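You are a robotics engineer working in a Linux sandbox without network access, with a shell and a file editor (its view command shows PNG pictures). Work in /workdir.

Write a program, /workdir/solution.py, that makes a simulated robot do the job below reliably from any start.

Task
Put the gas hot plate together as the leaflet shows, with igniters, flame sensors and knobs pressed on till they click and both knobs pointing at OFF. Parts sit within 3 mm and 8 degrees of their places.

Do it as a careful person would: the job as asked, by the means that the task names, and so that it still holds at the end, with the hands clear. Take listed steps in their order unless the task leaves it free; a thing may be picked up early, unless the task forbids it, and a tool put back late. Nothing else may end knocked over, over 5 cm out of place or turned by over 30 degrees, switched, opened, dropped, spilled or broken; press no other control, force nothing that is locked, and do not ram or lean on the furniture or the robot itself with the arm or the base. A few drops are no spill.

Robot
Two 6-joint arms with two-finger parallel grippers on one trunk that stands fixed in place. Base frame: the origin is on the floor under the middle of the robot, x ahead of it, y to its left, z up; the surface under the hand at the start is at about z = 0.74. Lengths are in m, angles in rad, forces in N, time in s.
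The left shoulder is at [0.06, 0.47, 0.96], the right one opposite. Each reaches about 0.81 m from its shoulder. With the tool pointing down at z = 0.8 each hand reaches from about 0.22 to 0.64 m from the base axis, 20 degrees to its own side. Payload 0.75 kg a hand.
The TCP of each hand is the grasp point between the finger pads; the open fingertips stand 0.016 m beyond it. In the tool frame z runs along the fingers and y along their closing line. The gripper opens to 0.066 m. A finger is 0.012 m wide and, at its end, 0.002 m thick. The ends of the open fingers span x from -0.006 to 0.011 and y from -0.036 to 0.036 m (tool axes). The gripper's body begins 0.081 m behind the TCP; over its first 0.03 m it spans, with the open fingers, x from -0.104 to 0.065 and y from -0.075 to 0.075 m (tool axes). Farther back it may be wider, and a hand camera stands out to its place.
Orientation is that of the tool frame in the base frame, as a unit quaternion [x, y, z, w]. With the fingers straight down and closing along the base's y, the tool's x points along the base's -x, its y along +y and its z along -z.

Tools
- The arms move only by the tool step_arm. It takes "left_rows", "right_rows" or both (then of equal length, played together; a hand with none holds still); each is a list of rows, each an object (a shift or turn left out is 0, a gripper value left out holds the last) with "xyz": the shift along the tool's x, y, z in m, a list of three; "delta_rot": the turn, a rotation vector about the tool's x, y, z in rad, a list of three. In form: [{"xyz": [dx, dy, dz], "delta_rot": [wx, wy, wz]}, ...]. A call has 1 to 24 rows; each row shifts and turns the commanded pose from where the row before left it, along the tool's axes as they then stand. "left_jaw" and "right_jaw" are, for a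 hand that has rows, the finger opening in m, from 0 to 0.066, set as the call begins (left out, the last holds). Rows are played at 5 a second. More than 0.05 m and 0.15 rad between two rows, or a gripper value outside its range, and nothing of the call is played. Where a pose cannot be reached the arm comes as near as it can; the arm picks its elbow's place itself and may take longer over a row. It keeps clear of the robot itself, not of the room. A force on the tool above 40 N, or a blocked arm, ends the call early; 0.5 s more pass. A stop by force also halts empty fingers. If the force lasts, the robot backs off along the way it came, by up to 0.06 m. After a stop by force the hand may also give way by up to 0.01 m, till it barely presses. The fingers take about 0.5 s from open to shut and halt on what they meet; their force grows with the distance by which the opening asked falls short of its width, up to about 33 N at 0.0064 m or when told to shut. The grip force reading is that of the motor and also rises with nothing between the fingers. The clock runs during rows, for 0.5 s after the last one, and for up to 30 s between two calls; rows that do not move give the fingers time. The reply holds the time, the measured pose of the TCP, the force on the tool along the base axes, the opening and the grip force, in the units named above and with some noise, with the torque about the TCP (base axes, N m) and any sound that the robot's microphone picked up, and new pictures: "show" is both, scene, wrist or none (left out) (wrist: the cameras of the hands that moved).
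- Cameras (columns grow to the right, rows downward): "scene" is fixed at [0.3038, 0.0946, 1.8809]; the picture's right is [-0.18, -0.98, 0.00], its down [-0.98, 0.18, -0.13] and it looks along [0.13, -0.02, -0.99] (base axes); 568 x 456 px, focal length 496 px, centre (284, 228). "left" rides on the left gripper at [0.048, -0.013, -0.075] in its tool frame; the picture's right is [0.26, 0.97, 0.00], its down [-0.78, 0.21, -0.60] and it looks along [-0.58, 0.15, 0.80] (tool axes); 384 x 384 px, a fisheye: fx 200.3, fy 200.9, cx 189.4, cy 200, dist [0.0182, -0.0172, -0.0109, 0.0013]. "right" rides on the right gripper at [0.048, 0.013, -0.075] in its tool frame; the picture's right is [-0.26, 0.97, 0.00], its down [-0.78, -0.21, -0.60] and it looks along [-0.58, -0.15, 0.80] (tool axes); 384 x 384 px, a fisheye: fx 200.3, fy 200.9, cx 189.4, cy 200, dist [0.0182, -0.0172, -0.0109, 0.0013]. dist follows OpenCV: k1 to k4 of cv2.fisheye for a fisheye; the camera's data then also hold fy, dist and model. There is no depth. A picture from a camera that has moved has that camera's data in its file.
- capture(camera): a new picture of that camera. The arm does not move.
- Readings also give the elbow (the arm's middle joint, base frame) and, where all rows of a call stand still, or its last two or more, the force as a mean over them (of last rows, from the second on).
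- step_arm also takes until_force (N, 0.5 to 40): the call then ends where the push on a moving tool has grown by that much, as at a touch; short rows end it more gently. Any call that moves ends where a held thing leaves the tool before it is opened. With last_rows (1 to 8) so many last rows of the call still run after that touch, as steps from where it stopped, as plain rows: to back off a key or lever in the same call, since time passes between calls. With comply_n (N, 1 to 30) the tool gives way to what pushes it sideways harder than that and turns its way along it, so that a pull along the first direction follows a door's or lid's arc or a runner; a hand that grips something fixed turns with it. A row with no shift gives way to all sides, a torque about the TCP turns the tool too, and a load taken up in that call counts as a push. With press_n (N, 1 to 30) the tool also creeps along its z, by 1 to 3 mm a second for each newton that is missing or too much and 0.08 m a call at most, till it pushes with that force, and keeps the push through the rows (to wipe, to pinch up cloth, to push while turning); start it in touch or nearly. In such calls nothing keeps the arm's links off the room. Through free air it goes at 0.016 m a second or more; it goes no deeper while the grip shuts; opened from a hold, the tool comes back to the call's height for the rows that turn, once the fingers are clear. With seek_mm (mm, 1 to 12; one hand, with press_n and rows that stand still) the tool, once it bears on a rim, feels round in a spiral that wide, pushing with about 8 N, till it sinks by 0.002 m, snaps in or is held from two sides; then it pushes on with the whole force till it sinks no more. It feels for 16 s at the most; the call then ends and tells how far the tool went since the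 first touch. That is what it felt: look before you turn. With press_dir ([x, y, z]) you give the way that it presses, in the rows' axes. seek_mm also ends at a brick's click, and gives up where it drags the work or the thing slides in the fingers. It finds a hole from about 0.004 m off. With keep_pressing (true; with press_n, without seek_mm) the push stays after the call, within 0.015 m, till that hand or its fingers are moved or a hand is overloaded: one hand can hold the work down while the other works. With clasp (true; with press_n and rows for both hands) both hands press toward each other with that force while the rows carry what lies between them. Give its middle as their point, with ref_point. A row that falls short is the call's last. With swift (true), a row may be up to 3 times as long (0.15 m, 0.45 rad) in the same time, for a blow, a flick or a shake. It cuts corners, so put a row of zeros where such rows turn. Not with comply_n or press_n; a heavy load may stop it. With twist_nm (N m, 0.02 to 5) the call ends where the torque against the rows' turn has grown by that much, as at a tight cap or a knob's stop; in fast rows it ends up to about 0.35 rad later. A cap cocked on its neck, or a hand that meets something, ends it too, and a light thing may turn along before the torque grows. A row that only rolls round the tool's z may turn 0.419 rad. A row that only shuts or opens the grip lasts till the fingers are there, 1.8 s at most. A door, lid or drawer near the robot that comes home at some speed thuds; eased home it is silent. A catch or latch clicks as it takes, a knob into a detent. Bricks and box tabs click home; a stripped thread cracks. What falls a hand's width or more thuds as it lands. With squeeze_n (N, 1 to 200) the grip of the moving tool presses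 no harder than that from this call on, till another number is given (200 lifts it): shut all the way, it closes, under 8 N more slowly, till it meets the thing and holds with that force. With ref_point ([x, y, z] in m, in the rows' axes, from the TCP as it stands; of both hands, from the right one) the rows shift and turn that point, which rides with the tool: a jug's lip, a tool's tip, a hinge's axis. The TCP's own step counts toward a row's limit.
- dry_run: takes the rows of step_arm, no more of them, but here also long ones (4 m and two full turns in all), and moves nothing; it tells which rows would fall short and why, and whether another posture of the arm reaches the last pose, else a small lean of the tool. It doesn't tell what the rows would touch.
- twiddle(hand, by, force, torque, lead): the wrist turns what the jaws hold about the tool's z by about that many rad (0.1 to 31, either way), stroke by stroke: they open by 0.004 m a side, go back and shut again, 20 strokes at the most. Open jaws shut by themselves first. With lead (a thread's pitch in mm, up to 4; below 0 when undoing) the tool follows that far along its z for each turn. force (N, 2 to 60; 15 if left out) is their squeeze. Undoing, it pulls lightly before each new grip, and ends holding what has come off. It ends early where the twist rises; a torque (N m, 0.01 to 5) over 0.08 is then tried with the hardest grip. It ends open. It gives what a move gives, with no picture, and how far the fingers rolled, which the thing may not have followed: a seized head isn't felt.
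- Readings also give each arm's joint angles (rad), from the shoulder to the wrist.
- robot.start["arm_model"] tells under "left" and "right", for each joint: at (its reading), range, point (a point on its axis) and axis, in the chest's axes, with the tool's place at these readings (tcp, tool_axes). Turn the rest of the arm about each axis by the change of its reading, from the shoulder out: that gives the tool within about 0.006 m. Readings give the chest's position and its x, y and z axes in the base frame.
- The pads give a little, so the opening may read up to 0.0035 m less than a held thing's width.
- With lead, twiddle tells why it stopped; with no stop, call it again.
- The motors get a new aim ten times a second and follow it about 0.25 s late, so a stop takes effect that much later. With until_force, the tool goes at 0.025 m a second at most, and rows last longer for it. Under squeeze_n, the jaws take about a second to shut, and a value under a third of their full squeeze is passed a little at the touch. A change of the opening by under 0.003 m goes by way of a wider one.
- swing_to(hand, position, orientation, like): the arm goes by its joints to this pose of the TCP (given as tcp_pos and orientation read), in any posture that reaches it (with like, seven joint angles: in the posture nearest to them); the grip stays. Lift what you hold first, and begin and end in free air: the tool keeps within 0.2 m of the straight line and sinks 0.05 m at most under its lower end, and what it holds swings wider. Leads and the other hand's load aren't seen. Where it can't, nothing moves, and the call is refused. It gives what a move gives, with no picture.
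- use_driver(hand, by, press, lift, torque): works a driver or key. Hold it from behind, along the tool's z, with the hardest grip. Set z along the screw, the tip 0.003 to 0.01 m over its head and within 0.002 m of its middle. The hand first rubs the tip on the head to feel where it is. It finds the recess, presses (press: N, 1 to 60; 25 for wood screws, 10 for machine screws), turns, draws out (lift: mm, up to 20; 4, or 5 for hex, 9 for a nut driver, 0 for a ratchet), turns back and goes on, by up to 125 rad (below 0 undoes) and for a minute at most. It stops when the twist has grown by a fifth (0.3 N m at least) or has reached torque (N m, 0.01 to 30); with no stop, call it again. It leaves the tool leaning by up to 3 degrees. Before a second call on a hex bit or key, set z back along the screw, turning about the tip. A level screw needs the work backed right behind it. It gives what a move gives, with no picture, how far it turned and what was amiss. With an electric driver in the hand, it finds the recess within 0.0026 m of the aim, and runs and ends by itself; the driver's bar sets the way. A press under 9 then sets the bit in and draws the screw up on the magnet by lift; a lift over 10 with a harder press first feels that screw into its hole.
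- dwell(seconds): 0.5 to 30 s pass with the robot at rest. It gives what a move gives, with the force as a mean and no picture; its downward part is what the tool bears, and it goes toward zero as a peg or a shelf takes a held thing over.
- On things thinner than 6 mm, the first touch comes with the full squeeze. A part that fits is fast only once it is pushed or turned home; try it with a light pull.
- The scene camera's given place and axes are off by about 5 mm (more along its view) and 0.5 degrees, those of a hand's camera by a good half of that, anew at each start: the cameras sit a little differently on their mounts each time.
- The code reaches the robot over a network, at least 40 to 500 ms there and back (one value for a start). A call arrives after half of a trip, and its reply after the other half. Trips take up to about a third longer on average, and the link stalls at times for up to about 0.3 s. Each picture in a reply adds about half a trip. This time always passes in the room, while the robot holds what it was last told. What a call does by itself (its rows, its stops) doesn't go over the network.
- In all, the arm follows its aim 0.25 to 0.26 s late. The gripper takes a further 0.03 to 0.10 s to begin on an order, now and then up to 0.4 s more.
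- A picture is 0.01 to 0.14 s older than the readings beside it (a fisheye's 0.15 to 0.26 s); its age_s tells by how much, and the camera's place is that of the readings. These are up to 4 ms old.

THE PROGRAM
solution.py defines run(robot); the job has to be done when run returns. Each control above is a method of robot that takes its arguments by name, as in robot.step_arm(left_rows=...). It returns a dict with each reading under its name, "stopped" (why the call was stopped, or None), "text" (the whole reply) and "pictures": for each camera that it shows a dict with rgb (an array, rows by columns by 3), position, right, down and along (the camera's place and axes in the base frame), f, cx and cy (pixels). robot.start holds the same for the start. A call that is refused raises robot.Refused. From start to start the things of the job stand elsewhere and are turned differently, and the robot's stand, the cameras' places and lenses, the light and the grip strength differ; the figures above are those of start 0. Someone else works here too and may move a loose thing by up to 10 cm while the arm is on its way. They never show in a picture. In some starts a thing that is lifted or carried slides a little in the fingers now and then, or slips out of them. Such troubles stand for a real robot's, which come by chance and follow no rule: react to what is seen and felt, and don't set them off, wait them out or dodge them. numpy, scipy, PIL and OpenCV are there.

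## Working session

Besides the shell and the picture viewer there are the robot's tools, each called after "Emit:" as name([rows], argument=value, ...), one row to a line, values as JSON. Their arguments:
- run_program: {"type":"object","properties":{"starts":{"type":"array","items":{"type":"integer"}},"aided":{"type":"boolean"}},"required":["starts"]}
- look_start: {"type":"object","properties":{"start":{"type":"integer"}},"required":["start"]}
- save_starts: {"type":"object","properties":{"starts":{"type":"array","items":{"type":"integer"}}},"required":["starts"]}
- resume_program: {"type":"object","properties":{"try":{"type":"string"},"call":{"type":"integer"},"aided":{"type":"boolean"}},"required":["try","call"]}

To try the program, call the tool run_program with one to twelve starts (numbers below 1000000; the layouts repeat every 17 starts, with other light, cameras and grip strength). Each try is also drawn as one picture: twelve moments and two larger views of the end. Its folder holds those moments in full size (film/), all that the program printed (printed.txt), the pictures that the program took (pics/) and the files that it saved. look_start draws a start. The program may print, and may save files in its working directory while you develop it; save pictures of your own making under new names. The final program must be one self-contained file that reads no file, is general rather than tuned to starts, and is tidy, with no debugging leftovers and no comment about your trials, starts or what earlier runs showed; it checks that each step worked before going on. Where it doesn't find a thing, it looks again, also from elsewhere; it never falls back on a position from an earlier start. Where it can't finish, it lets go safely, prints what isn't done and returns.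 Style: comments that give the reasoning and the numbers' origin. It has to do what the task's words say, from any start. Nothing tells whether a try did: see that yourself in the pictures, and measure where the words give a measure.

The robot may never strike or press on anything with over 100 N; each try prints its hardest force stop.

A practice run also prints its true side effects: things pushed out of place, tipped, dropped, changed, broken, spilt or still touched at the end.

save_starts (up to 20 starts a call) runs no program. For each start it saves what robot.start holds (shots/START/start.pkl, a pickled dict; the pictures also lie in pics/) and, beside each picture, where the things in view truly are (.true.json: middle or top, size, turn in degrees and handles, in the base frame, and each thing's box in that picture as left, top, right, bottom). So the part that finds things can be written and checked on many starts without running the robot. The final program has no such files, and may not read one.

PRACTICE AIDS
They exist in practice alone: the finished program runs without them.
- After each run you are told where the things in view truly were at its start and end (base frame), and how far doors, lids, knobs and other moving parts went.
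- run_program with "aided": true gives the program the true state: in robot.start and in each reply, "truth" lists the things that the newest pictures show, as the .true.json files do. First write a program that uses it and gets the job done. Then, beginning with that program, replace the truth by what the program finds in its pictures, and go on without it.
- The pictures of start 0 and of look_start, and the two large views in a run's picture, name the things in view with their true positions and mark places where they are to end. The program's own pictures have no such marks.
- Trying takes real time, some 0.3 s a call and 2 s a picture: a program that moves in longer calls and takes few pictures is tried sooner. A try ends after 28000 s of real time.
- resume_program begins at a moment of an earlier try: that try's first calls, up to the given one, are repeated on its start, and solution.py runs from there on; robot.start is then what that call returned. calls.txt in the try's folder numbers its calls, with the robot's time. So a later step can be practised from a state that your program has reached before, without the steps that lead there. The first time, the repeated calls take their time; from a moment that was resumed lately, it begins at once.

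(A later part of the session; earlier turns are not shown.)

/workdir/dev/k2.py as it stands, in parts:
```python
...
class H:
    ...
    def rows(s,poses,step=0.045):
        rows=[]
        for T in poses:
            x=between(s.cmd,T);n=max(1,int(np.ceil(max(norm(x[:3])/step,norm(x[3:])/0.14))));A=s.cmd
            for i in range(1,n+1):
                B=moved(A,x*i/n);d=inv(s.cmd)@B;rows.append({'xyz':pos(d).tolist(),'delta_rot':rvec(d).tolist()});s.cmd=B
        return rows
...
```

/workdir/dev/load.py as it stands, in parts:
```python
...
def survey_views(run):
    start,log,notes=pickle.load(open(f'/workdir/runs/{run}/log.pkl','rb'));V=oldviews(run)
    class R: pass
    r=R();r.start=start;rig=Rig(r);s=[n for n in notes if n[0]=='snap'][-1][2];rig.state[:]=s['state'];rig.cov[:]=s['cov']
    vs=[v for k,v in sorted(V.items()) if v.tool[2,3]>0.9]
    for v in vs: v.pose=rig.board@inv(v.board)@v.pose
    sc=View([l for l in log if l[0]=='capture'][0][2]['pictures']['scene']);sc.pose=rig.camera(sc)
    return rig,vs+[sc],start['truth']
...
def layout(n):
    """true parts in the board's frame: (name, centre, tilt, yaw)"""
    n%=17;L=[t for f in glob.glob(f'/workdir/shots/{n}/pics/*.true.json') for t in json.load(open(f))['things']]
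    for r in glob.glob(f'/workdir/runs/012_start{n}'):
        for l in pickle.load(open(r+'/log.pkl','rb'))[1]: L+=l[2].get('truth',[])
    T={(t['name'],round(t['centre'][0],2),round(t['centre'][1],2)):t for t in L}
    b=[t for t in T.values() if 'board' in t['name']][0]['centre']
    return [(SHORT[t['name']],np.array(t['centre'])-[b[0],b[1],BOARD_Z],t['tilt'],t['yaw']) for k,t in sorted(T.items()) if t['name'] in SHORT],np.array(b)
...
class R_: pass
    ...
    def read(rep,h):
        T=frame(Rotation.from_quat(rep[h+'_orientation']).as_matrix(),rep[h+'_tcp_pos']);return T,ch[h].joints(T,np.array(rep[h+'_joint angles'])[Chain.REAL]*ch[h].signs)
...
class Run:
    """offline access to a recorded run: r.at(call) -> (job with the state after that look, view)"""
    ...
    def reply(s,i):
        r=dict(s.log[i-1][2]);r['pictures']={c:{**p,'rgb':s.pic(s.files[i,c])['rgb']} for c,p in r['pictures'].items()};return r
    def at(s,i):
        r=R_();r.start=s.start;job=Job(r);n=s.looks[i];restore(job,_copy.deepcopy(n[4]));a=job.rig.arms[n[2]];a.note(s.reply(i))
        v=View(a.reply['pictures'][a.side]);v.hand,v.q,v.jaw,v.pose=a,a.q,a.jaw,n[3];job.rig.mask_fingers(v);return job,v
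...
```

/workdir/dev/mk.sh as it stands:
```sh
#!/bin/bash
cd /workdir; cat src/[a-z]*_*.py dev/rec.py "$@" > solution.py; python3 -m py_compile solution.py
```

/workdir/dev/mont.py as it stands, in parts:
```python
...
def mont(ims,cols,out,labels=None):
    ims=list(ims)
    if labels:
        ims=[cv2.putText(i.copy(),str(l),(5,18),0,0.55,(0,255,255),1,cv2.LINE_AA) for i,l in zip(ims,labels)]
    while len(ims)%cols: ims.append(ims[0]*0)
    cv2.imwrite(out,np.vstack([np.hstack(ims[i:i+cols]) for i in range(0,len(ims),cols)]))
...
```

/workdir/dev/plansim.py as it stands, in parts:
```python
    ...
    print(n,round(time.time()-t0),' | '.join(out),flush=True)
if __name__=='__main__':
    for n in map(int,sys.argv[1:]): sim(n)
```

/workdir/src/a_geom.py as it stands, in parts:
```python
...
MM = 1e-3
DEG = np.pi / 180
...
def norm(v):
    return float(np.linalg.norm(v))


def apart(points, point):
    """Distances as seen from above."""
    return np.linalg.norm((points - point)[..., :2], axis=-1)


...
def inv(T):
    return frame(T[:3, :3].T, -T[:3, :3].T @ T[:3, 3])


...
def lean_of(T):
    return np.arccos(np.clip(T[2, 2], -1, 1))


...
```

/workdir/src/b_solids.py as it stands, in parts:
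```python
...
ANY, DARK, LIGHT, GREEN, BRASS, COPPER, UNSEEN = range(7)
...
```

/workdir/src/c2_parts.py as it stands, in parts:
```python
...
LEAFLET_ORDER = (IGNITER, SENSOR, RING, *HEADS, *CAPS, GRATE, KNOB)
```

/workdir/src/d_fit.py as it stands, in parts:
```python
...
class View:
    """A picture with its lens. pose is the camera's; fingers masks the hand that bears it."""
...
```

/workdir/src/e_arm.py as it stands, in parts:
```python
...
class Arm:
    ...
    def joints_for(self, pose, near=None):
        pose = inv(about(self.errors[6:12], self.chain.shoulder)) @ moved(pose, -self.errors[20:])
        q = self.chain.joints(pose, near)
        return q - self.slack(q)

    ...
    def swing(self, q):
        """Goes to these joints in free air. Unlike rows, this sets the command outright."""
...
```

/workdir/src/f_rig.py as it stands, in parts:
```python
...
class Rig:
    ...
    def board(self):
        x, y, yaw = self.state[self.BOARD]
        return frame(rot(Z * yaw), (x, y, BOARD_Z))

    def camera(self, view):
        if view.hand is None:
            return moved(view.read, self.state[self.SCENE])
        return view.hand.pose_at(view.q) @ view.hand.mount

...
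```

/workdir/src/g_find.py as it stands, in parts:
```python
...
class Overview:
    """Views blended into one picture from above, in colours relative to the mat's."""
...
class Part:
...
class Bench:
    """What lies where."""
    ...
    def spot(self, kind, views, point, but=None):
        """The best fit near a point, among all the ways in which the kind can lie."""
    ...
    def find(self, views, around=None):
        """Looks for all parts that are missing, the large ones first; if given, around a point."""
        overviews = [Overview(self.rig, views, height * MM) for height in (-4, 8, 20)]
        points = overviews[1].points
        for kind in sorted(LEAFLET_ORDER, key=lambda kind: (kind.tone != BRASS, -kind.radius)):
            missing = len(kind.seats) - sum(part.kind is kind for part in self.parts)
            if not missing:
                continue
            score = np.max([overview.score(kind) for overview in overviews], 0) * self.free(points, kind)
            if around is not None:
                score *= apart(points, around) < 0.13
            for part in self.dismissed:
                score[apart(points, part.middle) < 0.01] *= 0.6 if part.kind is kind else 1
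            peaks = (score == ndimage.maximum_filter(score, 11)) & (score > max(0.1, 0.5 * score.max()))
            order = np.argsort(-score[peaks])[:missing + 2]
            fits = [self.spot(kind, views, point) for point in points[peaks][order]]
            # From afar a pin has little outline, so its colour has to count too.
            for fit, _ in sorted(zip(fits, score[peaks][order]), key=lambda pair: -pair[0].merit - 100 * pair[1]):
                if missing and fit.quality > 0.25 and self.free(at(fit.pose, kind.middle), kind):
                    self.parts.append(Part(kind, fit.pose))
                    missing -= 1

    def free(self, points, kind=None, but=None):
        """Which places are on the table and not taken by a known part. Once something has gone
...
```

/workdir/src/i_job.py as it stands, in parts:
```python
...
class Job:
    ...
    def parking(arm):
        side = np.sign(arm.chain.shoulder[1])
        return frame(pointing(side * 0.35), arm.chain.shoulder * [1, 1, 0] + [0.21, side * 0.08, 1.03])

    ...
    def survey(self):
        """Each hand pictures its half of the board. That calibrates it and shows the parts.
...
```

```bash
cd /workdir && cat > dev/m1.py <<'E'
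def main(robot):
    job=Job(robot)
    for arm in job.rig.arms.values(): arm.swing(arm.joints_for(job.parking(arm)))
    Bench.find=lambda *a,**k:None
    job.survey()
E
cat >> dev/load.py <<'E'
def new_survey(run):
    """bench without parts, the views of the first survey, layout number"""
    r=Run(run);calls=sorted(r.looks)[:12];job,_=r.at(calls[-1]);job.bench.parts[:]=[];views=[]
    i=[i+1 for i,l in enumerate(r.log) if l[0]=='capture'][0];sc=View(r.reply(i)['pictures']['scene']);sc.pose=job.rig.camera(sc)
    for c in calls:
        j,v=r.at(c);v.pose=job.rig.board@inv(j.rig.board)@v.pose;views.append(v)
    return job,[sc]+views,int(run.split('start')[1])%17
E
cat > /tmp/a.py <<'E'
exec(open('/workdir/dev/load.py').read())
ims=[]
for run in ('019_start0','019_start3','019_start5','019_start7'):
    job,views,n=new_survey(run);ov=Overview(job.rig,views,8*MM)
    im=np.exp(ov.image)*90;im=np.clip(im,0,255).astype(np.uint8)[::-1,::-1,::-1];ims.append(np.ascontiguousarray(cv2.resize(im,None,fx=1.5,fy=1.5)))
mont(ims,2,'/tmp/p.png',[0,3,5,7])
E
python3 /tmp/a.py; cat src/d_fit.py; dev/mk.sh dev/m1.py
```

```text
# ---------------------------------------------------------------- pictures and fitting

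class View:
    """A picture with its lens. pose is the camera's; fingers masks the hand that bears it."""

    def __init__(self, picture):
        axes = np.array([picture['right'], picture['down'], picture['along']]).T
        self.read = frame(Rotation.from_matrix(axes).as_matrix(), picture['position'])
        self.pose, self.rgb = self.read, picture['rgb']
        self.focal = np.array([picture['f'], picture.get('fy', picture['f'])])
        self.centre = np.array([picture['cx'], picture['cy']]) - 0.5
        self.bends = np.r_[1, picture['dist']] if picture.get('model') == 'fisheye' else None
        self.clear = np.zeros(self.rgb.shape[:2], bool)
        self.clear[3:-3, 3:-3] = True
        if self.bends is not None:
            # A fisheye's picture is black beyond about 212 px and smeared just inside that.
            rows, columns = np.indices(self.clear.shape)
            self.clear &= np.hypot(columns - self.centre[0], rows - self.centre[1]) < 208
        self.lens, self.hand, self.blinds, self._slopes = self.clear.copy(), None, [], {}

    def pixels(self, points):
        """Projects points that are given in the camera's frame."""
        if self.bends is None:
            return points[..., :2] / np.maximum(points[..., 2:], 1e-3) * self.focal + self.centre
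        r = np.maximum(np.hypot(points[..., 0], points[..., 1]), 1e-9)
        angle = np.minimum(np.arctan2(r, points[..., 2]), 1.5)
        bent = angle * np.polyval(self.bends[::-1], angle * angle)
        return points[..., :2] * (bent / r)[..., None] * self.focal + self.centre

    def project(self, points):
        return self.pixels(at(inv(self.pose), points))

    def shows(self, uv):
        index = np.clip(np.rint(uv).astype(int), 0, np.array(self.clear.shape[::-1]) - 1)
        return self.clear[index[..., 1], index[..., 0]]

    def slopes(self, blur):
        """Colour gradients, scaled so that a clean edge reads about as high as its step."""
        if blur not in self._slopes:
            smooth = cv2.GaussianBlur(self.rgb.astype(np.float32), (0, 0), blur)
            smooth *= 1.25 * np.hypot(blur, 0.9)
            self._slopes[blur] = cv2.Sobel(smooth, -1, 1, 0, ksize=1), cv2.Sobel(smooth, -1, 0, 1, ksize=1)
        return self._slopes[blur]


def sample(image, uv):
    uv = uv.astype(np.float32)
    return cv2.remap(image, uv[..., 0], uv[..., 1], cv2.INTER_LINEAR, borderMode=cv2.BORDER_REPLICATE)


def unhidden(points, eye, things):
    """Which points no thing, a (shape, pose), hides from the eye."""
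    seen = np.ones(len(points), bool)
    for shape, pose in things:
        back = inv(pose)
        for solid in shape:
            if seen.any():
                seen[seen] = ~solid.hides(at(back, points[seen]), at(back, eye))
    return seen


class Edges:
    """The outline of a shape at a pose, as far as one view shows it, some pixels apart."""

    def __init__(self, view, shape, pose, others, gap):
        self.view, eye = view, at(inv(pose), pos(view.pose))
        runs = [run for solid in shape
                for run in solid.outline(eye, gap * norm(eye - solid.centre) / view.focal[0])]
        points, tangents, normals, tones = map(np.concatenate, zip(*runs))
        uv = view.project(at(pose, points))
        keep = view.shows(uv)
        # Lifted a little off their solid, so that they don't hide themselves.
        keep[keep] = unhidden(at(pose, (points + 0.15 * MM * normals)[keep]), pos(view.pose),
                              [(shape, pose), *others, *view.blinds])
        self.share, self.count = keep.mean(), int(keep.sum())
        self.points, self.tones, self.uv = points[keep], tones[keep], uv[keep]
        self.along = unit(view.project(at(pose, self.points + 1e-5 * tangents[keep])) - self.uv)
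        across = self.along[:, ::-1] * [1, -1]
        outward = view.project(at(pose, self.points + 1e-5 * normals[keep])) - self.uv
        self.out = across * np.where((outward * across).sum(1) < 0, -1, 1)[:, None]

    def contrast(self, uv, blur):
        """The step in the expected tone across and along the outline, at rows of pixels."""
        gx, gy = (sample(slope, uv) for slope in self.view.slopes(blur))
        across, along = (gx * d[:, None, :1] + gy * d[:, None, 1:] for d in (self.out, self.along))
        tone, plain = TONES[self.tones][:, None], (self.tones == ANY)[:, None]
        return (np.where(plain, 0.58 * np.linalg.norm(across, axis=-1), -(across * tone).sum(-1)),
                np.where(plain, 0.58 * np.linalg.norm(along, axis=-1), np.abs((along * tone).sum(-1))))

    def motion(self, pose, pivot):
        """The pixels at a pose, and how they move with a shift and a turn about the pivot."""
        points = at(pose, self.points)
        uv = self.view.project(points)
        slope = np.stack([(self.view.project(points + 1e-5 * axis) - uv) / 1e-5 for axis in (X, Y, Z)], -1)
        return uv, np.concatenate([slope, np.cross((points - pivot)[:, None], slope)], -1)

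    def measure(self, span):
        """Finds each point's edge within span pixels, preferring strong and near ones."""
        steps = np.arange(-span - 1, span + 1.01, 0.5)
        uv = self.uv[:, None] + steps[:, None] * self.out[:, None]
        across, along = np.mean([self.contrast(uv + k * self.along[:, None], 0.7) for k in (-.8, .8)], 0)
        inner = across[:, 1:-1]
        peaks = (inner >= across[:, :-2]) & (inner > across[:, 2:]) & (inner > 1.3 * along[:, 1:-1])
        merit = peaks * np.sqrt(np.maximum(inner, 0)) * np.exp(-(steps[1:-1] / span) ** 2)
        best = merit.argmax(1) + 1
        a, b, c = (across[np.arange(self.count), best + k] for k in (-1, 0, 1))
        offset = steps[best] + 0.25 * np.clip((a - c) / np.minimum(a - 2 * b + c, -1e-6), -1, 1)
        self.found = self.uv + self.out * offset[:, None]
        # Grain makes steps of a few grey levels; one of 10 counts half.
        self.weight = (merit.max(1) > 0) * b * b / (b * b + 100)


class Fit:
    """Fits a shape's pose to views, starting from a guess with a covariance about a pivot."""

    def __init__(self, views, shape, guess, cov, others=(), pivot=None):
        self.views, self.shape, self.others = views, shape, others
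        self.guess = self.pose = guess
        self.cov, self.information = cov, np.linalg.inv(cov)
        self.pivot = pos(guess) if pivot is None else pivot
        self.quality = self.support = self.share = 0.0
        self.merit = -np.inf    # ranks rival fits: outline found, less outline missed

    def edges(self, gap):
        edges = [Edges(view, self.shape, self.pose, self.others, gap) for view in self.views]
        return [e for e in edges if e.count]

    def offset(self):
        """Shift of the pivot and turn from the guess to the fitted pose."""
        change = self.pose @ inv(self.guess)
        return np.r_[at(change, self.pivot) - self.pivot, rvec(change)]

    def doubt(self):
        """How many pixels the outline may lie off its guess."""
        root = np.linalg.cholesky(self.cov)
        slopes = [e.motion(self.pose, self.pivot)[1] @ root for e in self.edges(10)]
        return np.sqrt(np.median((np.vstack(slopes) ** 2).sum((1, 2)))) if slopes else 0.0

    def search(self, tries=400, steps=12):
        """Random search, narrowing on the best tries while the pictures get sharper."""
        random, cov, prior = np.random.default_rng(0), self.cov, np.linalg.inv(self.cov)
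        best = self.offset()[None]
        for step in range(steps):
            if step % 4 == 0:
                edges, centre = self.edges(5), self.offset()
                motions = [e.motion(self.pose, self.pivot + centre[:3]) for e in edges]
                if not edges:
                    break
            root = np.linalg.cholesky(cov + 1e-4 * self.cov)
            poses = np.vstack([best, best.mean(0) + random.standard_normal((tries, 6)) @ root.T])
            score = -0.5 * ((poses @ prior) * poses).sum(1)
            for e, (uv, slope) in zip(edges, motions):
                scatter = np.sqrt(np.median(((slope @ root) ** 2).sum((1, 2))))
                blur = min(blur for blur in (1.2, 2, 3, 4.5, 7) if blur == 7 or blur > scatter / 3)
                across, along = e.contrast(uv[:, None] + (slope @ (poses - centre).T).transpose(0, 2, 1), blur)
                step_height = np.maximum(across - 0.7 * along, 0)
                score += (step_height / (step_height + 20) - 0.2).sum(0)
            best = poses[np.argsort(-score)[:tries // 16]]
            cov = 1.3 * np.cov(best.T)
            self.pose, self.merit = about(best[0], self.pivot) @ self.guess, score.max()
        return self

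    def settle(self, spans=(4, 3, 2, 1.5)):
        """Robust least squares on the nearest edges. quality is the share of them that fit."""
        prior = np.linalg.inv(self.cov)
        for span in spans:
            edges = self.edges(2.5)
            for e in edges:
                e.measure(span)
            for _ in range(3):
                offset = self.offset()
                pivot, self.information, pull = self.pivot + offset[:3], prior.copy(), -prior @ offset
                self.support = 0.0
                for e in edges:
                    uv, slope = e.motion(self.pose, pivot)
                    miss = ((e.found - uv) * e.out).sum(1)
                    slope = np.einsum('ij,ijk->ik', e.out, slope)
                    weight = e.weight / (1 + (miss / (0.45 * span)) ** 2) ** 2
                    self.information += slope.T @ (slope * weight[:, None])
                    pull += slope.T @ (weight * miss)
                    self.support += (e.weight * (np.abs(miss) < 1.2)).sum()
                self.pose = about(np.linalg.solve(self.information, pull), pivot) @ self.pose
            count = sum(e.count for e in edges)
            self.quality, self.merit = self.support / max(1, count), self.support - 0.5 * count
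            self.share = max([e.share for e in edges], default=0.0)
        return self
```

View /tmp/p.png

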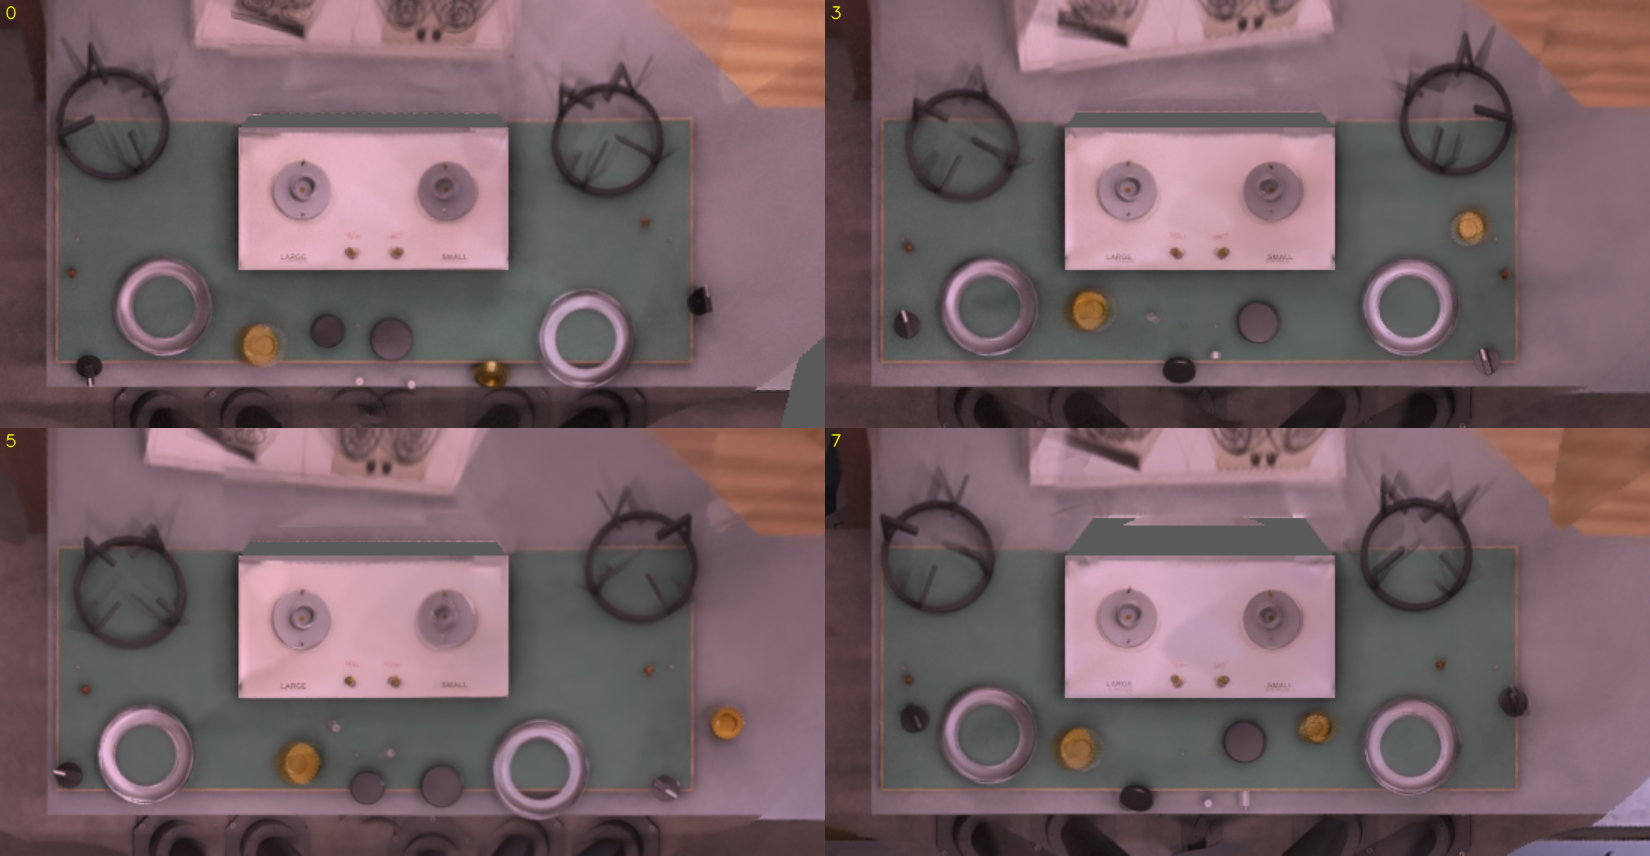

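```bash
cd /workdir && cat > dev/findbench.py <<'E'
exec(open('/workdir/dev/load.py').read())
import sys,time
def get(run):
    if run.startswith('012'):
        rig,views,_=survey_views(run);return Bench(rig),views,int(run.split('start')[1])
    job,views,n=new_survey(run);return job.bench,views,n
def truth(run):
    return layout(int(run.split('start')[1]))[0]
def check(run,verbose=()):
    bench,views,n=get(run);L=truth(run);spot=bench.spot;rows=[]
    def spy(kind,views,point,but=None):
        f=spot(kind,views,point,but);m=at(inv(bench.rig.board),at(f.pose,kind.middle))
        d=min([norm((m-c)[:2]) for name,c,*_ in L if name==kind.name],default=9)
        if kind.name in verbose: print('   ',kind.name,np.rint(at(inv(bench.rig.board),point)*1e3),np.rint(m*1e3),'d%.0f q%.2f m%.0f s%.0f lean%.0f'%(d*1e3,f.quality,f.merit,f.support,lean_of(f.pose)/DEG),'score %.2f'%getattr(bench,'dbg',lambda p:0)(point))
        return f
    bench.spot=spy;t=time.process_time();bench.find(views);bad=[]
    for name,c,tilt,yaw in L:
        ps=[p for p in bench.parts if p.kind.name==name]
        p=min(ps,key=lambda p:norm(at(inv(bench.rig.board),p.middle)-c)) if ps else None
        d=norm((at(inv(bench.rig.board),p.middle)-c)[:2]) if p else 9
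        if d>0.006 or abs(lean_of(p.pose)/DEG-tilt)>15: bad.append(f'{name}{np.rint(c*1e3)}t{tilt:.0f}:d{d*1e3:.0f}'+(f' lean{lean_of(p.pose)/DEG:.0f}' if p else ''))
    print(run,len(bench.parts),len(L),'%.0fs'%(time.process_time()-t),*bad,flush=True)
if __name__=='__main__':
    for run in sys.argv[2:]: check(run,sys.argv[1].split(','))
E
sed -i 's/            order = np.argsort(-score\[peaks\])\[:missing + 2\]/&\n            self.dbg = lambda p: score.flat[apart(points, p).argmin()]/' src/g_find.py
(python3 dev/findbench.py knob 019_start0 019_start3 > /tmp/o1 &  (python3 dev/findbench.py "small cap,knob" 019_start5; python3 dev/findbench.py igniter 019_start7 019_start9) > /tmp/o2; wait); cat /tmp/o1 /tmp/o2
```

```text
    knob [-174.  384.    8.] [-176.  380.    8.] d2 q0.78 m24 s75 lean35 score 0.61
    knob [ 198. -260.    8.] [ 198. -262.    7.] d329 q0.20 m-25 s14 lean36 score 0.59
    knob [ 216. -326.    8.] [ 213. -327.    7.] d314 q0.50 m-4 s37 lean42 score 0.55
    knob [232. 368.   8.] [233. 367.   8.] d408 q0.34 m-15 s25 lean39 score 0.53
019_start0 14 14 31s knob[ -81. -437.    6.]t28:d314 lean42
    knob [-114.  388.    8.] [-115.  390.   12.] d1 q0.65 m18 s78 lean0 score 0.67
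    knob [ 244. -350.    8.] [ 241. -351.    7.] d404 q0.47 m-6 s36 lean42 score 0.53
    knob [182. 370.   8.] [181. 365.   8.] d296 q0.23 m-29 s22 lean37 score 0.50
    knob [206. 302.   8.] [205. 301.   6.] d330 q0.38 m-14 s30 lean45 score 0.46
019_start3 14 14 34s knob[-162. -383.   11.]t0:d404 lean42
    small cap [-144.  410.    8.] [-149.  408.   12.] d401 q0.54 m-1 s41 lean35 score 0.69
    small cap [ 190. -408.    8.] [ 183. -400.   -1.] d534 q0.45 m-7 s23 lean34 score 0.51
    small cap [ 216. -340.    8.] [ 215. -344.   -0.] d514 q0.32 m-16 s23 lean29 score 0.49
    knob [ 194. -412.    8.] [ 187. -411.    8.] d349 q0.32 m-13 s17 lean37 score 0.53
    knob [ 216. -342.    8.] [ 213. -342.    6.] d377 q0.51 m-4 s37 lean45 score 0.49
    knob [174. 300.   8.] [173. 299.   7.] d334 q0.27 m-23 s19 lean38 score 0.44
    knob [-162.   10.    8.] [-161.    7.   18.] d395 q0.26 m-45 s44 lean30 score 0.44
019_start5 14 13 30s knob[-161. -388.   11.]t0:d349 lean37 knob[-143.  406.   11.]t0:d828 lean45 small cap[-160.    8.    7.]t0:d401 lean35
    igniter [-182.  -12.    8.] [-182.  -12.    2.] d1 q0.43 m-8 s44 lean0 score 0.56
    igniter [-172.  -62.    8.] [-174.  -62.    2.] d6 q0.32 m-22 s34 lean94 score 0.56
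    igniter [200.  84.   8.] [200.  85.  -7.] d393 q0.65 m-2 s6 lean89 score 0.52
    igniter [-36. 176.  70.] [-33. 169.  64.] d233 q0.22 m-30 s20 lean91 score 0.51
019_start7 14 14 37s igniter[-180.  -64.   -7.]t90:d52 lean0
    igniter [-88.   0.   8.] [-89.   1.  14.] d1 q0.66 m18 s72 lean0 score 0.67
    igniter [-68.  40.   8.] [-68.  41.  15.] d44 q0.70 m21 s76 lean0 score 0.58
    igniter [-38.  28.  70.] [-31.  28.  69.] d63 q0.18 m-29 s15 lean96 score 0.45
    igniter [ -36. -174.   70.] [ -32. -175.   60.] d185 q0.29 m-31 s24 lean94 score 0.42
019_start9 14 11 29s
```

```bash
cd /workdir && sed -i '/self.dbg = /d' src/g_find.py && cat > dev/findstat.py <<'E'
exec(open('/workdir/dev/findbench.py').read().split("if __name__")[0])
def stat(run):
    bench,views,n=get(run);L=truth(run);rig=bench.rig
    overviews=[Overview(rig,views,h*MM) for h in (-4,8,20)];points=overviews[1].points;rows=[]
    for kind in sorted(LEAFLET_ORDER,key=lambda kind:(kind.tone!=BRASS,-kind.radius)):
        score=np.max([o.score(kind) for o in overviews],0)*bench.free(points,kind)
        peaks=(score==ndimage.maximum_filter(score,11))&(score>0.05);order=np.argsort(-score[peaks])[:40]
        T=[at(rig.board,c) for name,c,*_ in L if name==kind.name];good=[]
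        for k,(p,s) in enumerate(zip(points[peaks][order],score[peaks][order])):
            near=min([apart(p,t) for t in T],default=9)<0.012
            if k>=(len(kind.seats)+2 if kind.radius>0.06 or kind.tone==BRASS else 6) and not near: continue
            f=bench.spot(kind,views,p);m=at(f.pose,kind.middle);d=min([apart(m,t) for t in T],default=9)
            rows.append((run,kind.name,k,s,f.quality,f.support,f.merit,d,lean_of(f.pose)/DEG,at(inv(rig.board),m),len(T)))
            if d<0.008 and bench.free(m,kind): bench.parts.append(Part(kind,f.pose))
        for t in T:
            if not any(p.kind is kind and apart(p.middle,t)<0.008 for p in bench.parts): print(run,'MISSED',kind.name,at(inv(rig.board),t)*1e3,flush=True)
    pickle.dump(rows,open(f'/workdir/tmp/stat_{run}.pkl','wb'))
for run in sys.argv[1:]: stat(run)
E
export OMP_NUM_THREADS=1 OPENBLAS_NUM_THREADS=1
nohup python3 dev/findstat.py 019_start0 019_start3 019_start5 016_start2 012_start6 012_start8 012_start10 > /tmp/s1 2>&1 &
nohup python3 dev/findstat.py 019_start1 019_start7 019_start9 016_start5 012_start13 012_start16 012_start7 > /tmp/s2 2>&1 &
sleep 1; echo ok
```

```text
ok
```

Emit:
run_program(starts=[21,28,29,31,32])

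```text
start 21: the program ran to its end; ended at 56 s after 16 calls; force stops 0; side effects: none; picture: runs/020_start21/film.png
truly, at the start (base frame, m): chrome drip ring middle [0.36, 0.29, 0.759], turned -90.0 degrees; large burner head middle [0.34, 0.17, 0.764], turned -90.0 degrees; large burner cap middle [0.34, -0.068, 0.759], turned -90.0 degrees; iron grate middle [0.586, 0.347, 0.779], turned -150.0 degrees; chrome drip ring middle [0.411, -0.258, 0.759], turned 179.0 degrees; small burner head middle [0.41, -0.367, 0.764], turned -4.0 degrees; small burner cap middle [0.286, 0.045, 0.759], turned -46.0 degrees; iron grate middle [0.61, -0.296, 0.779], turned 163.0 degrees; white igniter middle [0.355, 0.091, 0.766], turned 162.0 degrees; burner knob middle [0.397, 0.395, 0.763], turned 144.0 degrees; white igniter middle [0.38, 0.003, 0.766], turned 73.0 degrees; copper flame sensor middle [0.496, -0.404, 0.766], turned 28.0 degrees; burner knob middle [0.289, -0.383, 0.763], turned -106.0 degrees; hot plate case middle [0.505, 0.01, 0.791], turned -90.0 degrees; hot plate job board middle [0.45, 0.01, 0.748], turned -90.0 degrees
truly, at the end (base frame, m): chrome drip ring middle [0.36, 0.29, 0.759], turned -90.0 degrees; large burner head middle [0.34, 0.17, 0.764], turned -90.0 degrees; large burner cap middle [0.34, -0.068, 0.759], turned -90.0 degrees; iron grate middle [0.586, 0.347, 0.779], turned -150.0 degrees; chrome drip ring middle [0.411, -0.258, 0.759], turned 179.0 degrees; small burner head middle [0.41, -0.367, 0.764], turned -4.0 degrees; small burner cap middle [0.286, 0.045, 0.759], turned -46.0 degrees; iron grate middle [0.61, -0.296, 0.779], turned 163.0 degrees; copper flame sensor middle [0.47, 0.216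, 0.766], turned 104.0 degrees; burner knob middle [0.397, 0.395, 0.763], turned 144.0 degrees; copper flame sensor middle [0.496, -0.404, 0.766], turned 28.0 degrees; burner knob middle [0.289, -0.383, 0.763], turned -106.0 degrees; hot plate case middle [0.505, 0.01, 0.791], turned -90.0 degrees; hot plate job board middle [0.45, 0.01, 0.748], turned -90.0 degrees

start 28: the program ran to its end; ended at 54 s after 16 calls; force stops 0; side effects: none; picture: runs/020_start28/film.png
truly, at the start (base frame, m): chrome drip ring middle [0.36, 0.24, 0.759], turned -90.0 degrees; large burner head middle [0.293, 0.116, 0.764], turned -54.0 degrees; large burner cap middle [0.29, -0.196, 0.759], turned -104.0 degrees; iron grate middle [0.586, 0.298, 0.779], turned 162.0 degrees; chrome drip ring middle [0.36, -0.32, 0.759], turned -90.0 degrees; small burner head middle [0.368, -0.186, 0.764], turned -170.0 degrees; small burner cap middle [0.34, 0.038, 0.759], turned -90.0 degrees; iron grate middle [0.56, -0.382, 0.779], turned -64.0 degrees; white igniter middle [0.384, 0.065, 0.766], turned 56.0 degrees; copper flame sensor middle [0.462, 0.364, 0.766], turned -96.0 degrees; burner knob middle [0.35, 0.355, 0.763], turned -115.0 degrees; white igniter middle [0.354, -0.04, 0.766], turned 96.0 degrees; copper flame sensor middle [0.416, -0.405, 0.766], turned -100.0 degrees; burner knob middle [0.329, -0.457, 0.763], turned -110.0 degrees; hot plate case middle [0.505, -0.04, 0.791], turned -90.0 degrees; hot plate job board middle [0.45, -0.04, 0.748], turned -90.0 degrees
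truly, at the end (base frame, m): chrome drip ring middle [0.36, 0.24, 0.759], turned -90.0 degrees; large burner head middle [0.293, 0.116, 0.764], turned -54.0 degrees; large burner cap middle [0.29, -0.196, 0.759], turned -104.0 degrees; iron grate middle [0.586, 0.298, 0.779], turned 162.0 degrees; chrome drip ring middle [0.36, -0.32, 0.759], turned -90.0 degrees; small burner head middle [0.368, -0.186, 0.764], turned -170.0 degrees; small burner cap middle [0.34, 0.038, 0.759], turned -90.0 degrees; iron grate middle [0.56, -0.382, 0.779], turned -64.0 degrees; copper flame sensor middle [0.462, 0.364, 0.766], turned -96.0 degrees; burner knob middle [0.35, 0.355, 0.763], turned -115.0 degrees; copper flame sensor middle [0.416, -0.405, 0.766], turned -100.0 degrees; burner knob middle [0.329, -0.457, 0.763], turned -110.0 degrees; hot plate case middle [0.505, -0.04, 0.791], turned -90.0 degrees; hot plate job board middle [0.45, -0.04, 0.748], turned -90.0 degrees; hot plate leaflet middle [0.805, -0.004, 0.873], turned -89.0 degrees

start 29: the program ran to its end; ended at 49 s after 16 calls; force stops 0; side effects: none; picture: runs/020_start29/film.png
truly, at the start (base frame, m): chrome drip ring middle [0.33, 0.344, 0.759], turned 75.0 degrees; large burner head middle [0.293, 0.209, 0.764], turned 153.0 degrees; large burner cap middle [0.306, 0.003, 0.759], turned -179.0 degrees; iron grate middle [0.554, 0.339, 0.779], turned -91.0 degrees; chrome drip ring middle [0.36, -0.22, 0.759], turned -90.0 degrees; small burner head middle [0.34, -0.1, 0.764], turned -90.0 degrees; small burner cap middle [0.34, 0.138, 0.759], turned -90.0 degrees; iron grate middle [0.55, -0.232, 0.779], turned -171.0 degrees; white igniter middle [0.38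, 0.123, 0.766], turned -89.0 degrees; copper flame sensor middle [0.454, 0.37, 0.766], turned 34.0 degrees; burner knob middle [0.303, 0.475, 0.763], turned -33.0 degrees; white igniter middle [0.369, 0.032, 0.766], turned -120.0 degrees; copper flame sensor middle [0.401, -0.36, 0.766], turned 41.0 degrees; burner knob middle [0.357, -0.36, 0.763], turned -151.0 degrees; hot plate case middle [0.505, 0.06, 0.791], turned -90.0 degrees; hot plate job board middle [0.45, 0.06, 0.748], turned -90.0 degrees
truly, at the end (base frame, m): chrome drip ring middle [0.33, 0.344, 0.759], turned 75.0 degrees; large burner head middle [0.293, 0.209, 0.764], turned 153.0 degrees; large burner cap middle [0.306, 0.003, 0.759], turned -179.0 degrees; iron grate middle [0.554, 0.339, 0.779], turned -91.0 degrees; chrome drip ring middle [0.36, -0.22, 0.759], turned -90.0 degrees; small burner head middle [0.34, -0.1, 0.764], turned -90.0 degrees; small burner cap middle [0.34, 0.138, 0.759], turned -90.0 degrees; iron grate middle [0.55, -0.232, 0.779], turned -171.0 degrees; copper flame sensor middle [0.454, 0.37, 0.766], turned 34.0 degrees; burner knob middle [0.303, 0.475, 0.763], turned -33.0 degrees; copper flame sensor middle [0.401, -0.36, 0.766], turned 41.0 degrees; burner knob middle [0.357, -0.36, 0.763], turned -151.0 degrees; hot plate case middle [0.505, 0.06, 0.791], turned -90.0 degrees; hot plate job board middle [0.45, 0.06, 0.748], turned -90.0 degrees; hot plate leaflet middle [0.813, 0.042, 0.873], turned -91.0 degrees

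start 31: the program ran to its end; ended at 51 s after 16 calls; force stops 0; side effects: none; picture: runs/020_start31/film.png
truly, at the start (base frame, m): chrome drip ring middle [0.36, 0.29, 0.759], turned -90.0 degrees; large burner head middle [0.358, 0.106, 0.764], turned 5.0 degrees; large burner cap middle [0.34, -0.068, 0.759], turned -90.0 degrees; iron grate middle [0.585, 0.372, 0.779], turned -80.0 degrees; chrome drip ring middle [0.36, -0.27, 0.759], turned -90.0 degrees; small burner head middle [0.321, -0.138, 0.764], turned 47.0 degrees; small burner cap middle [0.314, 0.033, 0.759], turned -162.0 degrees; iron grate middle [0.582, -0.319, 0.779], turned -163.0 degrees; white igniter middle [0.363, 0.025, 0.766], turned -48.0 degrees; copper flame sensor middle [0.449, 0.341, 0.766], turned -73.0 degrees; burner knob middle [0.276, 0.421, 0.76], turned 38.0 degrees; white igniter middle [0.275, -0.083, 0.754], turned -8.0 degrees; copper flame sensor middle [0.417, -0.4, 0.766], turned -63.0 degrees; burner knob middle [0.283, -0.421, 0.759], turned 106.0 degrees; hot plate case middle [0.505, 0.01, 0.791], turned -90.0 degrees; hot plate job board middle [0.45, 0.01, 0.748], turned -90.0 degrees
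truly, at the end (base frame, m): chrome drip ring middle [0.36, 0.29, 0.759], turned -90.0 degrees; large burner head middle [0.358, 0.106, 0.764], turned 5.0 degrees; large burner cap middle [0.34, -0.068, 0.759], turned -90.0 degrees; iron grate middle [0.585, 0.372, 0.779], turned -80.0 degrees; chrome drip ring middle [0.36, -0.27, 0.759], turned -90.0 degrees; small burner head middle [0.321, -0.138, 0.764], turned 47.0 degrees; small burner cap middle [0.314, 0.033, 0.759], turned -162.0 degrees; iron grate middle [0.582, -0.319, 0.779], turned -163.0 degrees; copper flame sensor middle [0.449, 0.341, 0.766], turned -73.0 degrees; burner knob middle [0.276, 0.421, 0.76], turned 38.0 degrees; copper flame sensor middle [0.417, -0.4, 0.766], turned -63.0 degrees; burner knob middle [0.283, -0.421, 0.759], turned 106.0 degrees; hot plate case middle [0.505, 0.01, 0.791], turned -90.0 degrees; hot plate job board middle [0.45, 0.01, 0.748], turned -90.0 degrees; hot plate leaflet middle [0.802, 0.024, 0.873], turned -95.0 degrees

start 32: the program ran to its end; ended at 49 s after 16 calls; force stops 0; side effects: none; picture: runs/020_start32/film.png
truly, at the start (base frame, m): chrome drip ring middle [0.326, 0.293, 0.759], turned 175.0 degrees; large burner head middle [0.34, 0.17, 0.764], turned -90.0 degrees; large burner cap middle [0.33, -0.028, 0.759], turned -48.0 degrees; iron grate middle [0.549, 0.347, 0.779], turned -95.0 degrees; chrome drip ring middle [0.335, -0.294, 0.759], turned -34.0 degrees; small burner head middle [0.34, -0.15, 0.764], turned -90.0 degrees; small burner cap middle [0.306, 0.094, 0.759], turned -2.0 degrees; iron grate middle [0.603, -0.307, 0.779], turned -26.0 degrees; white igniter middle [0.296, 0.042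, 0.766], turned 57.0 degrees; copper flame sensor middle [0.42, 0.393, 0.766], turned -7.0 degrees; burner knob middle [0.305, 0.419, 0.763], turned 89.0 degrees; white igniter middle [0.289, -0.094, 0.766], turned -172.0 degrees; copper flame sensor middle [0.361, -0.423, 0.754], turned 47.0 degrees; burner knob middle [0.276, -0.433, 0.751], turned -125.0 degrees; hot plate case middle [0.505, 0.01, 0.791], turned -90.0 degrees; hot plate job board middle [0.45, 0.01, 0.748], turned -90.0 degrees
truly, at the end (base frame, m): chrome drip ring middle [0.326, 0.293, 0.759], turned 175.0 degrees; large burner head middle [0.34, 0.17, 0.764], turned -90.0 degrees; large burner cap middle [0.33, -0.028, 0.759], turned -48.0 degrees; iron grate middle [0.549, 0.347, 0.779], turned -95.0 degrees; chrome drip ring middle [0.335, -0.294, 0.759], turned -34.0 degrees; small burner head middle [0.34, -0.15, 0.764], turned -90.0 degrees; small burner cap middle [0.306, 0.094, 0.759], turned -2.0 degrees; iron grate middle [0.603, -0.307, 0.779], turned -26.0 degrees; copper flame sensor middle [0.42, 0.393, 0.766], turned -7.0 degrees; burner knob middle [0.305, 0.419, 0.763], turned 89.0 degrees; copper flame sensor middle [0.361, -0.423, 0.754], turned 47.0 degrees; burner knob middle [0.276, -0.433, 0.751], turned -125.0 degrees; hot plate case middle [0.505, 0.01, 0.791], turned -90.0 degrees; hot plate job board middle [0.45, 0.01, 0.748], turned -90.0 degrees; hot plate leaflet middle [0.805, 0.046, 0.873], turned -86.0 degrees
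```

```bash
cd /workdir; export OMP_NUM_THREADS=1 OPENBLAS_NUM_THREADS=1; while pgrep -f findstat >/dev/null; do sleep 3; done; (python3 dev/findstat.py 020_start21 020_start28 020_start29 > /tmp/s3 2>&1 & python3 dev/findstat.py 020_start31 020_start32 > /tmp/s4 2>&1; wait); cat /tmp/s[1-4]; cat > /tmp/a.py <<'E'
import pickle,glob,numpy as np
R=[r for f in glob.glob('/workdir/tmp/stat_*.pkl') for r in pickle.load(open(f,'rb'))]
for kind in dict.fromkeys(r[1] for r in R):
    T=[r for r in R if r[1]==kind and r[7]<0.008];F=[r for r in R if r[1]==kind and r[7]>0.02 and r[10]==(1 if 'head' in kind or 'cap' in kind else 2)]
    f=lambda r:'k%d c%.2f q%.2f s%.0f'%r[2:6]
    print(kind,len(T),len(F))
    print('  true worst q:',[f(r) for r in sorted(T,key=lambda r:r[4])[:4]])
    print('  true worst s:',[f(r) for r in sorted(T,key=lambda r:r[5])[:3]])
    print('  true worst c:',[f(r) for r in sorted(T,key=lambda r:r[3])[:4]])
    print('  false best s*q:',[f(r) for r in sorted(F,key=lambda r:-r[4]*r[5])[:5]])
E
python3 /tmp/a.py
```

```text
Traceback (most recent call last):
  File "/workdir/dev/findstat.py", line 18, in <module>
    for run in sys.argv[1:]: stat(run)
                             ~~~~^^^^^
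  File "/workdir/dev/findstat.py", line 3, in stat
    bench,views,n=get(run);L=truth(run);rig=bench.rig
                  ~~~^^^^^
  File "<string>", line 5, in get
  File "<string>", line 28, in survey_views
ValueError: could not broadcast input array from shape (58,) into shape (64,)
Traceback (most recent call last):
  File "/workdir/dev/findstat.py", line 18, in <module>
    for run in sys.argv[1:]: stat(run)
                             ~~~~^^^^^
  File "/workdir/dev/findstat.py", line 3, in stat
    bench,views,n=get(run);L=truth(run);rig=bench.rig
                  ~~~^^^^^
  File "<string>", line 5, in get
  File "<string>", line 28, in survey_views
ValueError: could not broadcast input array from shape (58,) into shape (64,)
large head 13 26
  true worst q: ['k0 c0.76 q0.70 s131', 'k0 c0.57 q0.71 s125', 'k0 c0.59 q0.72 s151', 'k0 c0.56 q0.76 s162']
  true worst s: ['k0 c0.57 q0.71 s125', 'k0 c0.76 q0.70 s131', 'k1 c0.43 q0.76 s138']
  true worst c: ['k1 c0.43 q0.76 s138', 'k0 c0.56 q0.76 s162', 'k0 c0.57 q0.71 s125', 'k0 c0.59 q0.72 s151']
  false best s*q: ['k1 c0.48 q0.47 s98', 'k2 c0.23 q0.42 s104', 'k1 c0.69 q0.51 s77', 'k1 c0.67 q0.50 s71', 'k1 c0.36 q0.40 s87']
small head 13 26
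  true worst q: ['k0 c0.72 q0.70 s129', 'k0 c0.66 q0.70 s129', 'k0 c0.75 q0.70 s110', 'k0 c0.78 q0.71 s132']
  true worst s: ['k0 c0.69 q0.82 s82', 'k0 c0.70 q0.75 s88', 'k0 c0.75 q0.70 s110']
  true worst c: ['k0 c0.52 q0.79 s171', 'k0 c0.60 q0.71 s125', 'k0 c0.63 q0.84 s141', 'k0 c0.66 q0.70 s129']
  false best s*q: ['k1 c0.21 q0.78 s49', 'k2 c0.18 q0.84 s38', 'k1 c0.23 q0.82 s39', 'k1 c0.31 q0.72 s44', 'k1 c0.23 q0.77 s38']
grate 26 26
  true worst q: ['k1 c0.51 q0.55 s633', 'k0 c0.50 q0.55 s628', 'k1 c0.46 q0.55 s551', 'k1 c0.47 q0.56 s555']
  true worst s: ['k1 c0.46 q0.55 s551', 'k1 c0.47 q0.56 s555', 'k0 c0.52 q0.71 s564']
  true worst c: ['k1 c0.37 q0.74 s691', 'k1 c0.44 q0.73 s757', 'k1 c0.44 q0.67 s770', 'k1 c0.46 q0.55 s551']
  false best s*q: ['k2 c0.12 q0.24 s248', 'k2 c0.14 q0.24 s240', 'k2 c0.11 q0.21 s224', 'k2 c0.12 q0.22 s211', 'k2 c0.14 q0.20 s169']
drip ring 26 26
  true worst q: ['k1 c0.62 q0.60 s533', 'k0 c0.67 q0.65 s606', 'k0 c0.64 q0.66 s504', 'k1 c0.64 q0.67 s607']
  true worst s: ['k0 c0.66 q0.79 s482', 'k0 c0.68 q0.79 s491', 'k1 c0.59 q0.83 s497']
  true worst c: ['k1 c0.55 q0.70 s607', 'k1 c0.58 q0.70 s532', 'k0 c0.59 q0.81 s620', 'k1 c0.59 q0.83 s497']
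  false best s*q: ['k2 c0.35 q0.38 s255', 'k3 c0.33 q0.38 s244', 'k3 c0.30 q0.48 s168', 'k3 c0.28 q0.37 s195', 'k2 c0.31 q0.34 s187']
large cap 13 65
  true worst q: ['k5 c0.33 q0.60 s81', 'k1 c0.45 q0.65 s90', 'k1 c0.45 q0.67 s93', 'k0 c0.44 q0.72 s100']
  true worst s: ['k5 c0.33 q0.60 s81', 'k1 c0.45 q0.65 s90', 'k1 c0.45 q0.67 s93']
  true worst c: ['k5 c0.33 q0.60 s81', 'k1 c0.37 q0.89 s125', 'k1 c0.43 q0.75 s108', 'k0 c0.44 q0.76 s114']
  false best s*q: ['k0 c0.47 q0.55 s80', 'k0 c0.58 q0.52 s78', 'k0 c0.39 q0.49 s78', 'k1 c0.43 q0.49 s74', 'k2 c0.41 q0.51 s69']
small cap 13 66
  true worst q: ['k7 c0.40 q0.54 s61', 'k2 c0.49 q0.73 s88', 'k1 c0.66 q0.74 s88', 'k5 c0.41 q0.75 s84']
  true worst s: ['k7 c0.40 q0.54 s61', 'k5 c0.41 q0.75 s84', 'k0 c0.64 q0.80 s87']
  true worst c: ['k7 c0.40 q0.54 s61', 'k5 c0.41 q0.75 s84', 'k3 c0.49 q0.76 s92', 'k2 c0.49 q0.73 s88']
  false best s*q: ['k0 c0.67 q0.61 s69', 'k2 c0.63 q0.65 s64', 'k5 c0.38 q0.64 s52', 'k0 c0.65 q0.55 s59', 'k1 c0.55 q0.65 s48']
knob 27 54
  true worst q: ['k1 c0.56 q0.55 s76', 'k5 c0.39 q0.57 s64', 'k6 c0.43 q0.58 s48', 'k1 c0.50 q0.61 s60']
  true worst s: ['k6 c0.43 q0.58 s48', 'k1 c0.50 q0.61 s60', 'k4 c0.40 q0.62 s60']
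  true worst c: ['k6 c0.32 q0.66 s77', 'k7 c0.37 q0.64 s63', 'k5 c0.39 q0.57 s64', 'k4 c0.39 q0.63 s62']
  false best s*q: ['k4 c0.42 q0.49 s49', 'k5 c0.44 q0.47 s48', 'k4 c0.42 q0.45 s50', 'k3 c0.43 q0.41 s48', 'k2 c0.49 q0.51 s37']
igniter 25 48
  true worst q: ['k1 c0.56 q0.32 s34', 'k0 c0.56 q0.43 s44', 'k0 c0.67 q0.55 s57', 'k1 c0.66 q0.57 s62']
  true worst s: ['k1 c0.56 q0.32 s34', 'k0 c0.56 q0.43 s44', 'k1 c0.57 q0.72 s51']
  true worst c: ['k1 c0.56 q0.32 s34', 'k0 c0.56 q0.43 s44', 'k1 c0.57 q0.72 s51', 'k1 c0.63 q0.66 s72']
  false best s*q: ['k4 c0.41 q0.45 s46', 'k2 c0.42 q0.48 s37', 'k3 c0.42 q0.55 s28', 'k3 c0.43 q0.52 s30', 'k4 c0.40 q0.43 s33']
flame sensor 22 35
  true worst q: ['k0 c0.70 q0.46 s27', 'k1 c0.60 q0.49 s17', 'k0 c0.70 q0.49 s29', 'k0 c0.67 q0.54 s33']
  true worst s: ['k1 c0.60 q0.49 s17', 'k3 c0.54 q0.64 s24', 'k0 c0.70 q0.46 s27']
  true worst c: ['k1 c0.51 q0.82 s38', 'k3 c0.54 q0.64 s24', 'k1 c0.57 q0.64 s39', 'k1 c0.58 q0.60 s37']
  false best s*q: ['k3 c0.44 q0.35 s30', 'k4 c0.36 q0.38 s27', 'k4 c0.45 q0.35 s28', 'k3 c0.44 q0.35 s26', 'k5 c0.43 q0.33 s26']
```

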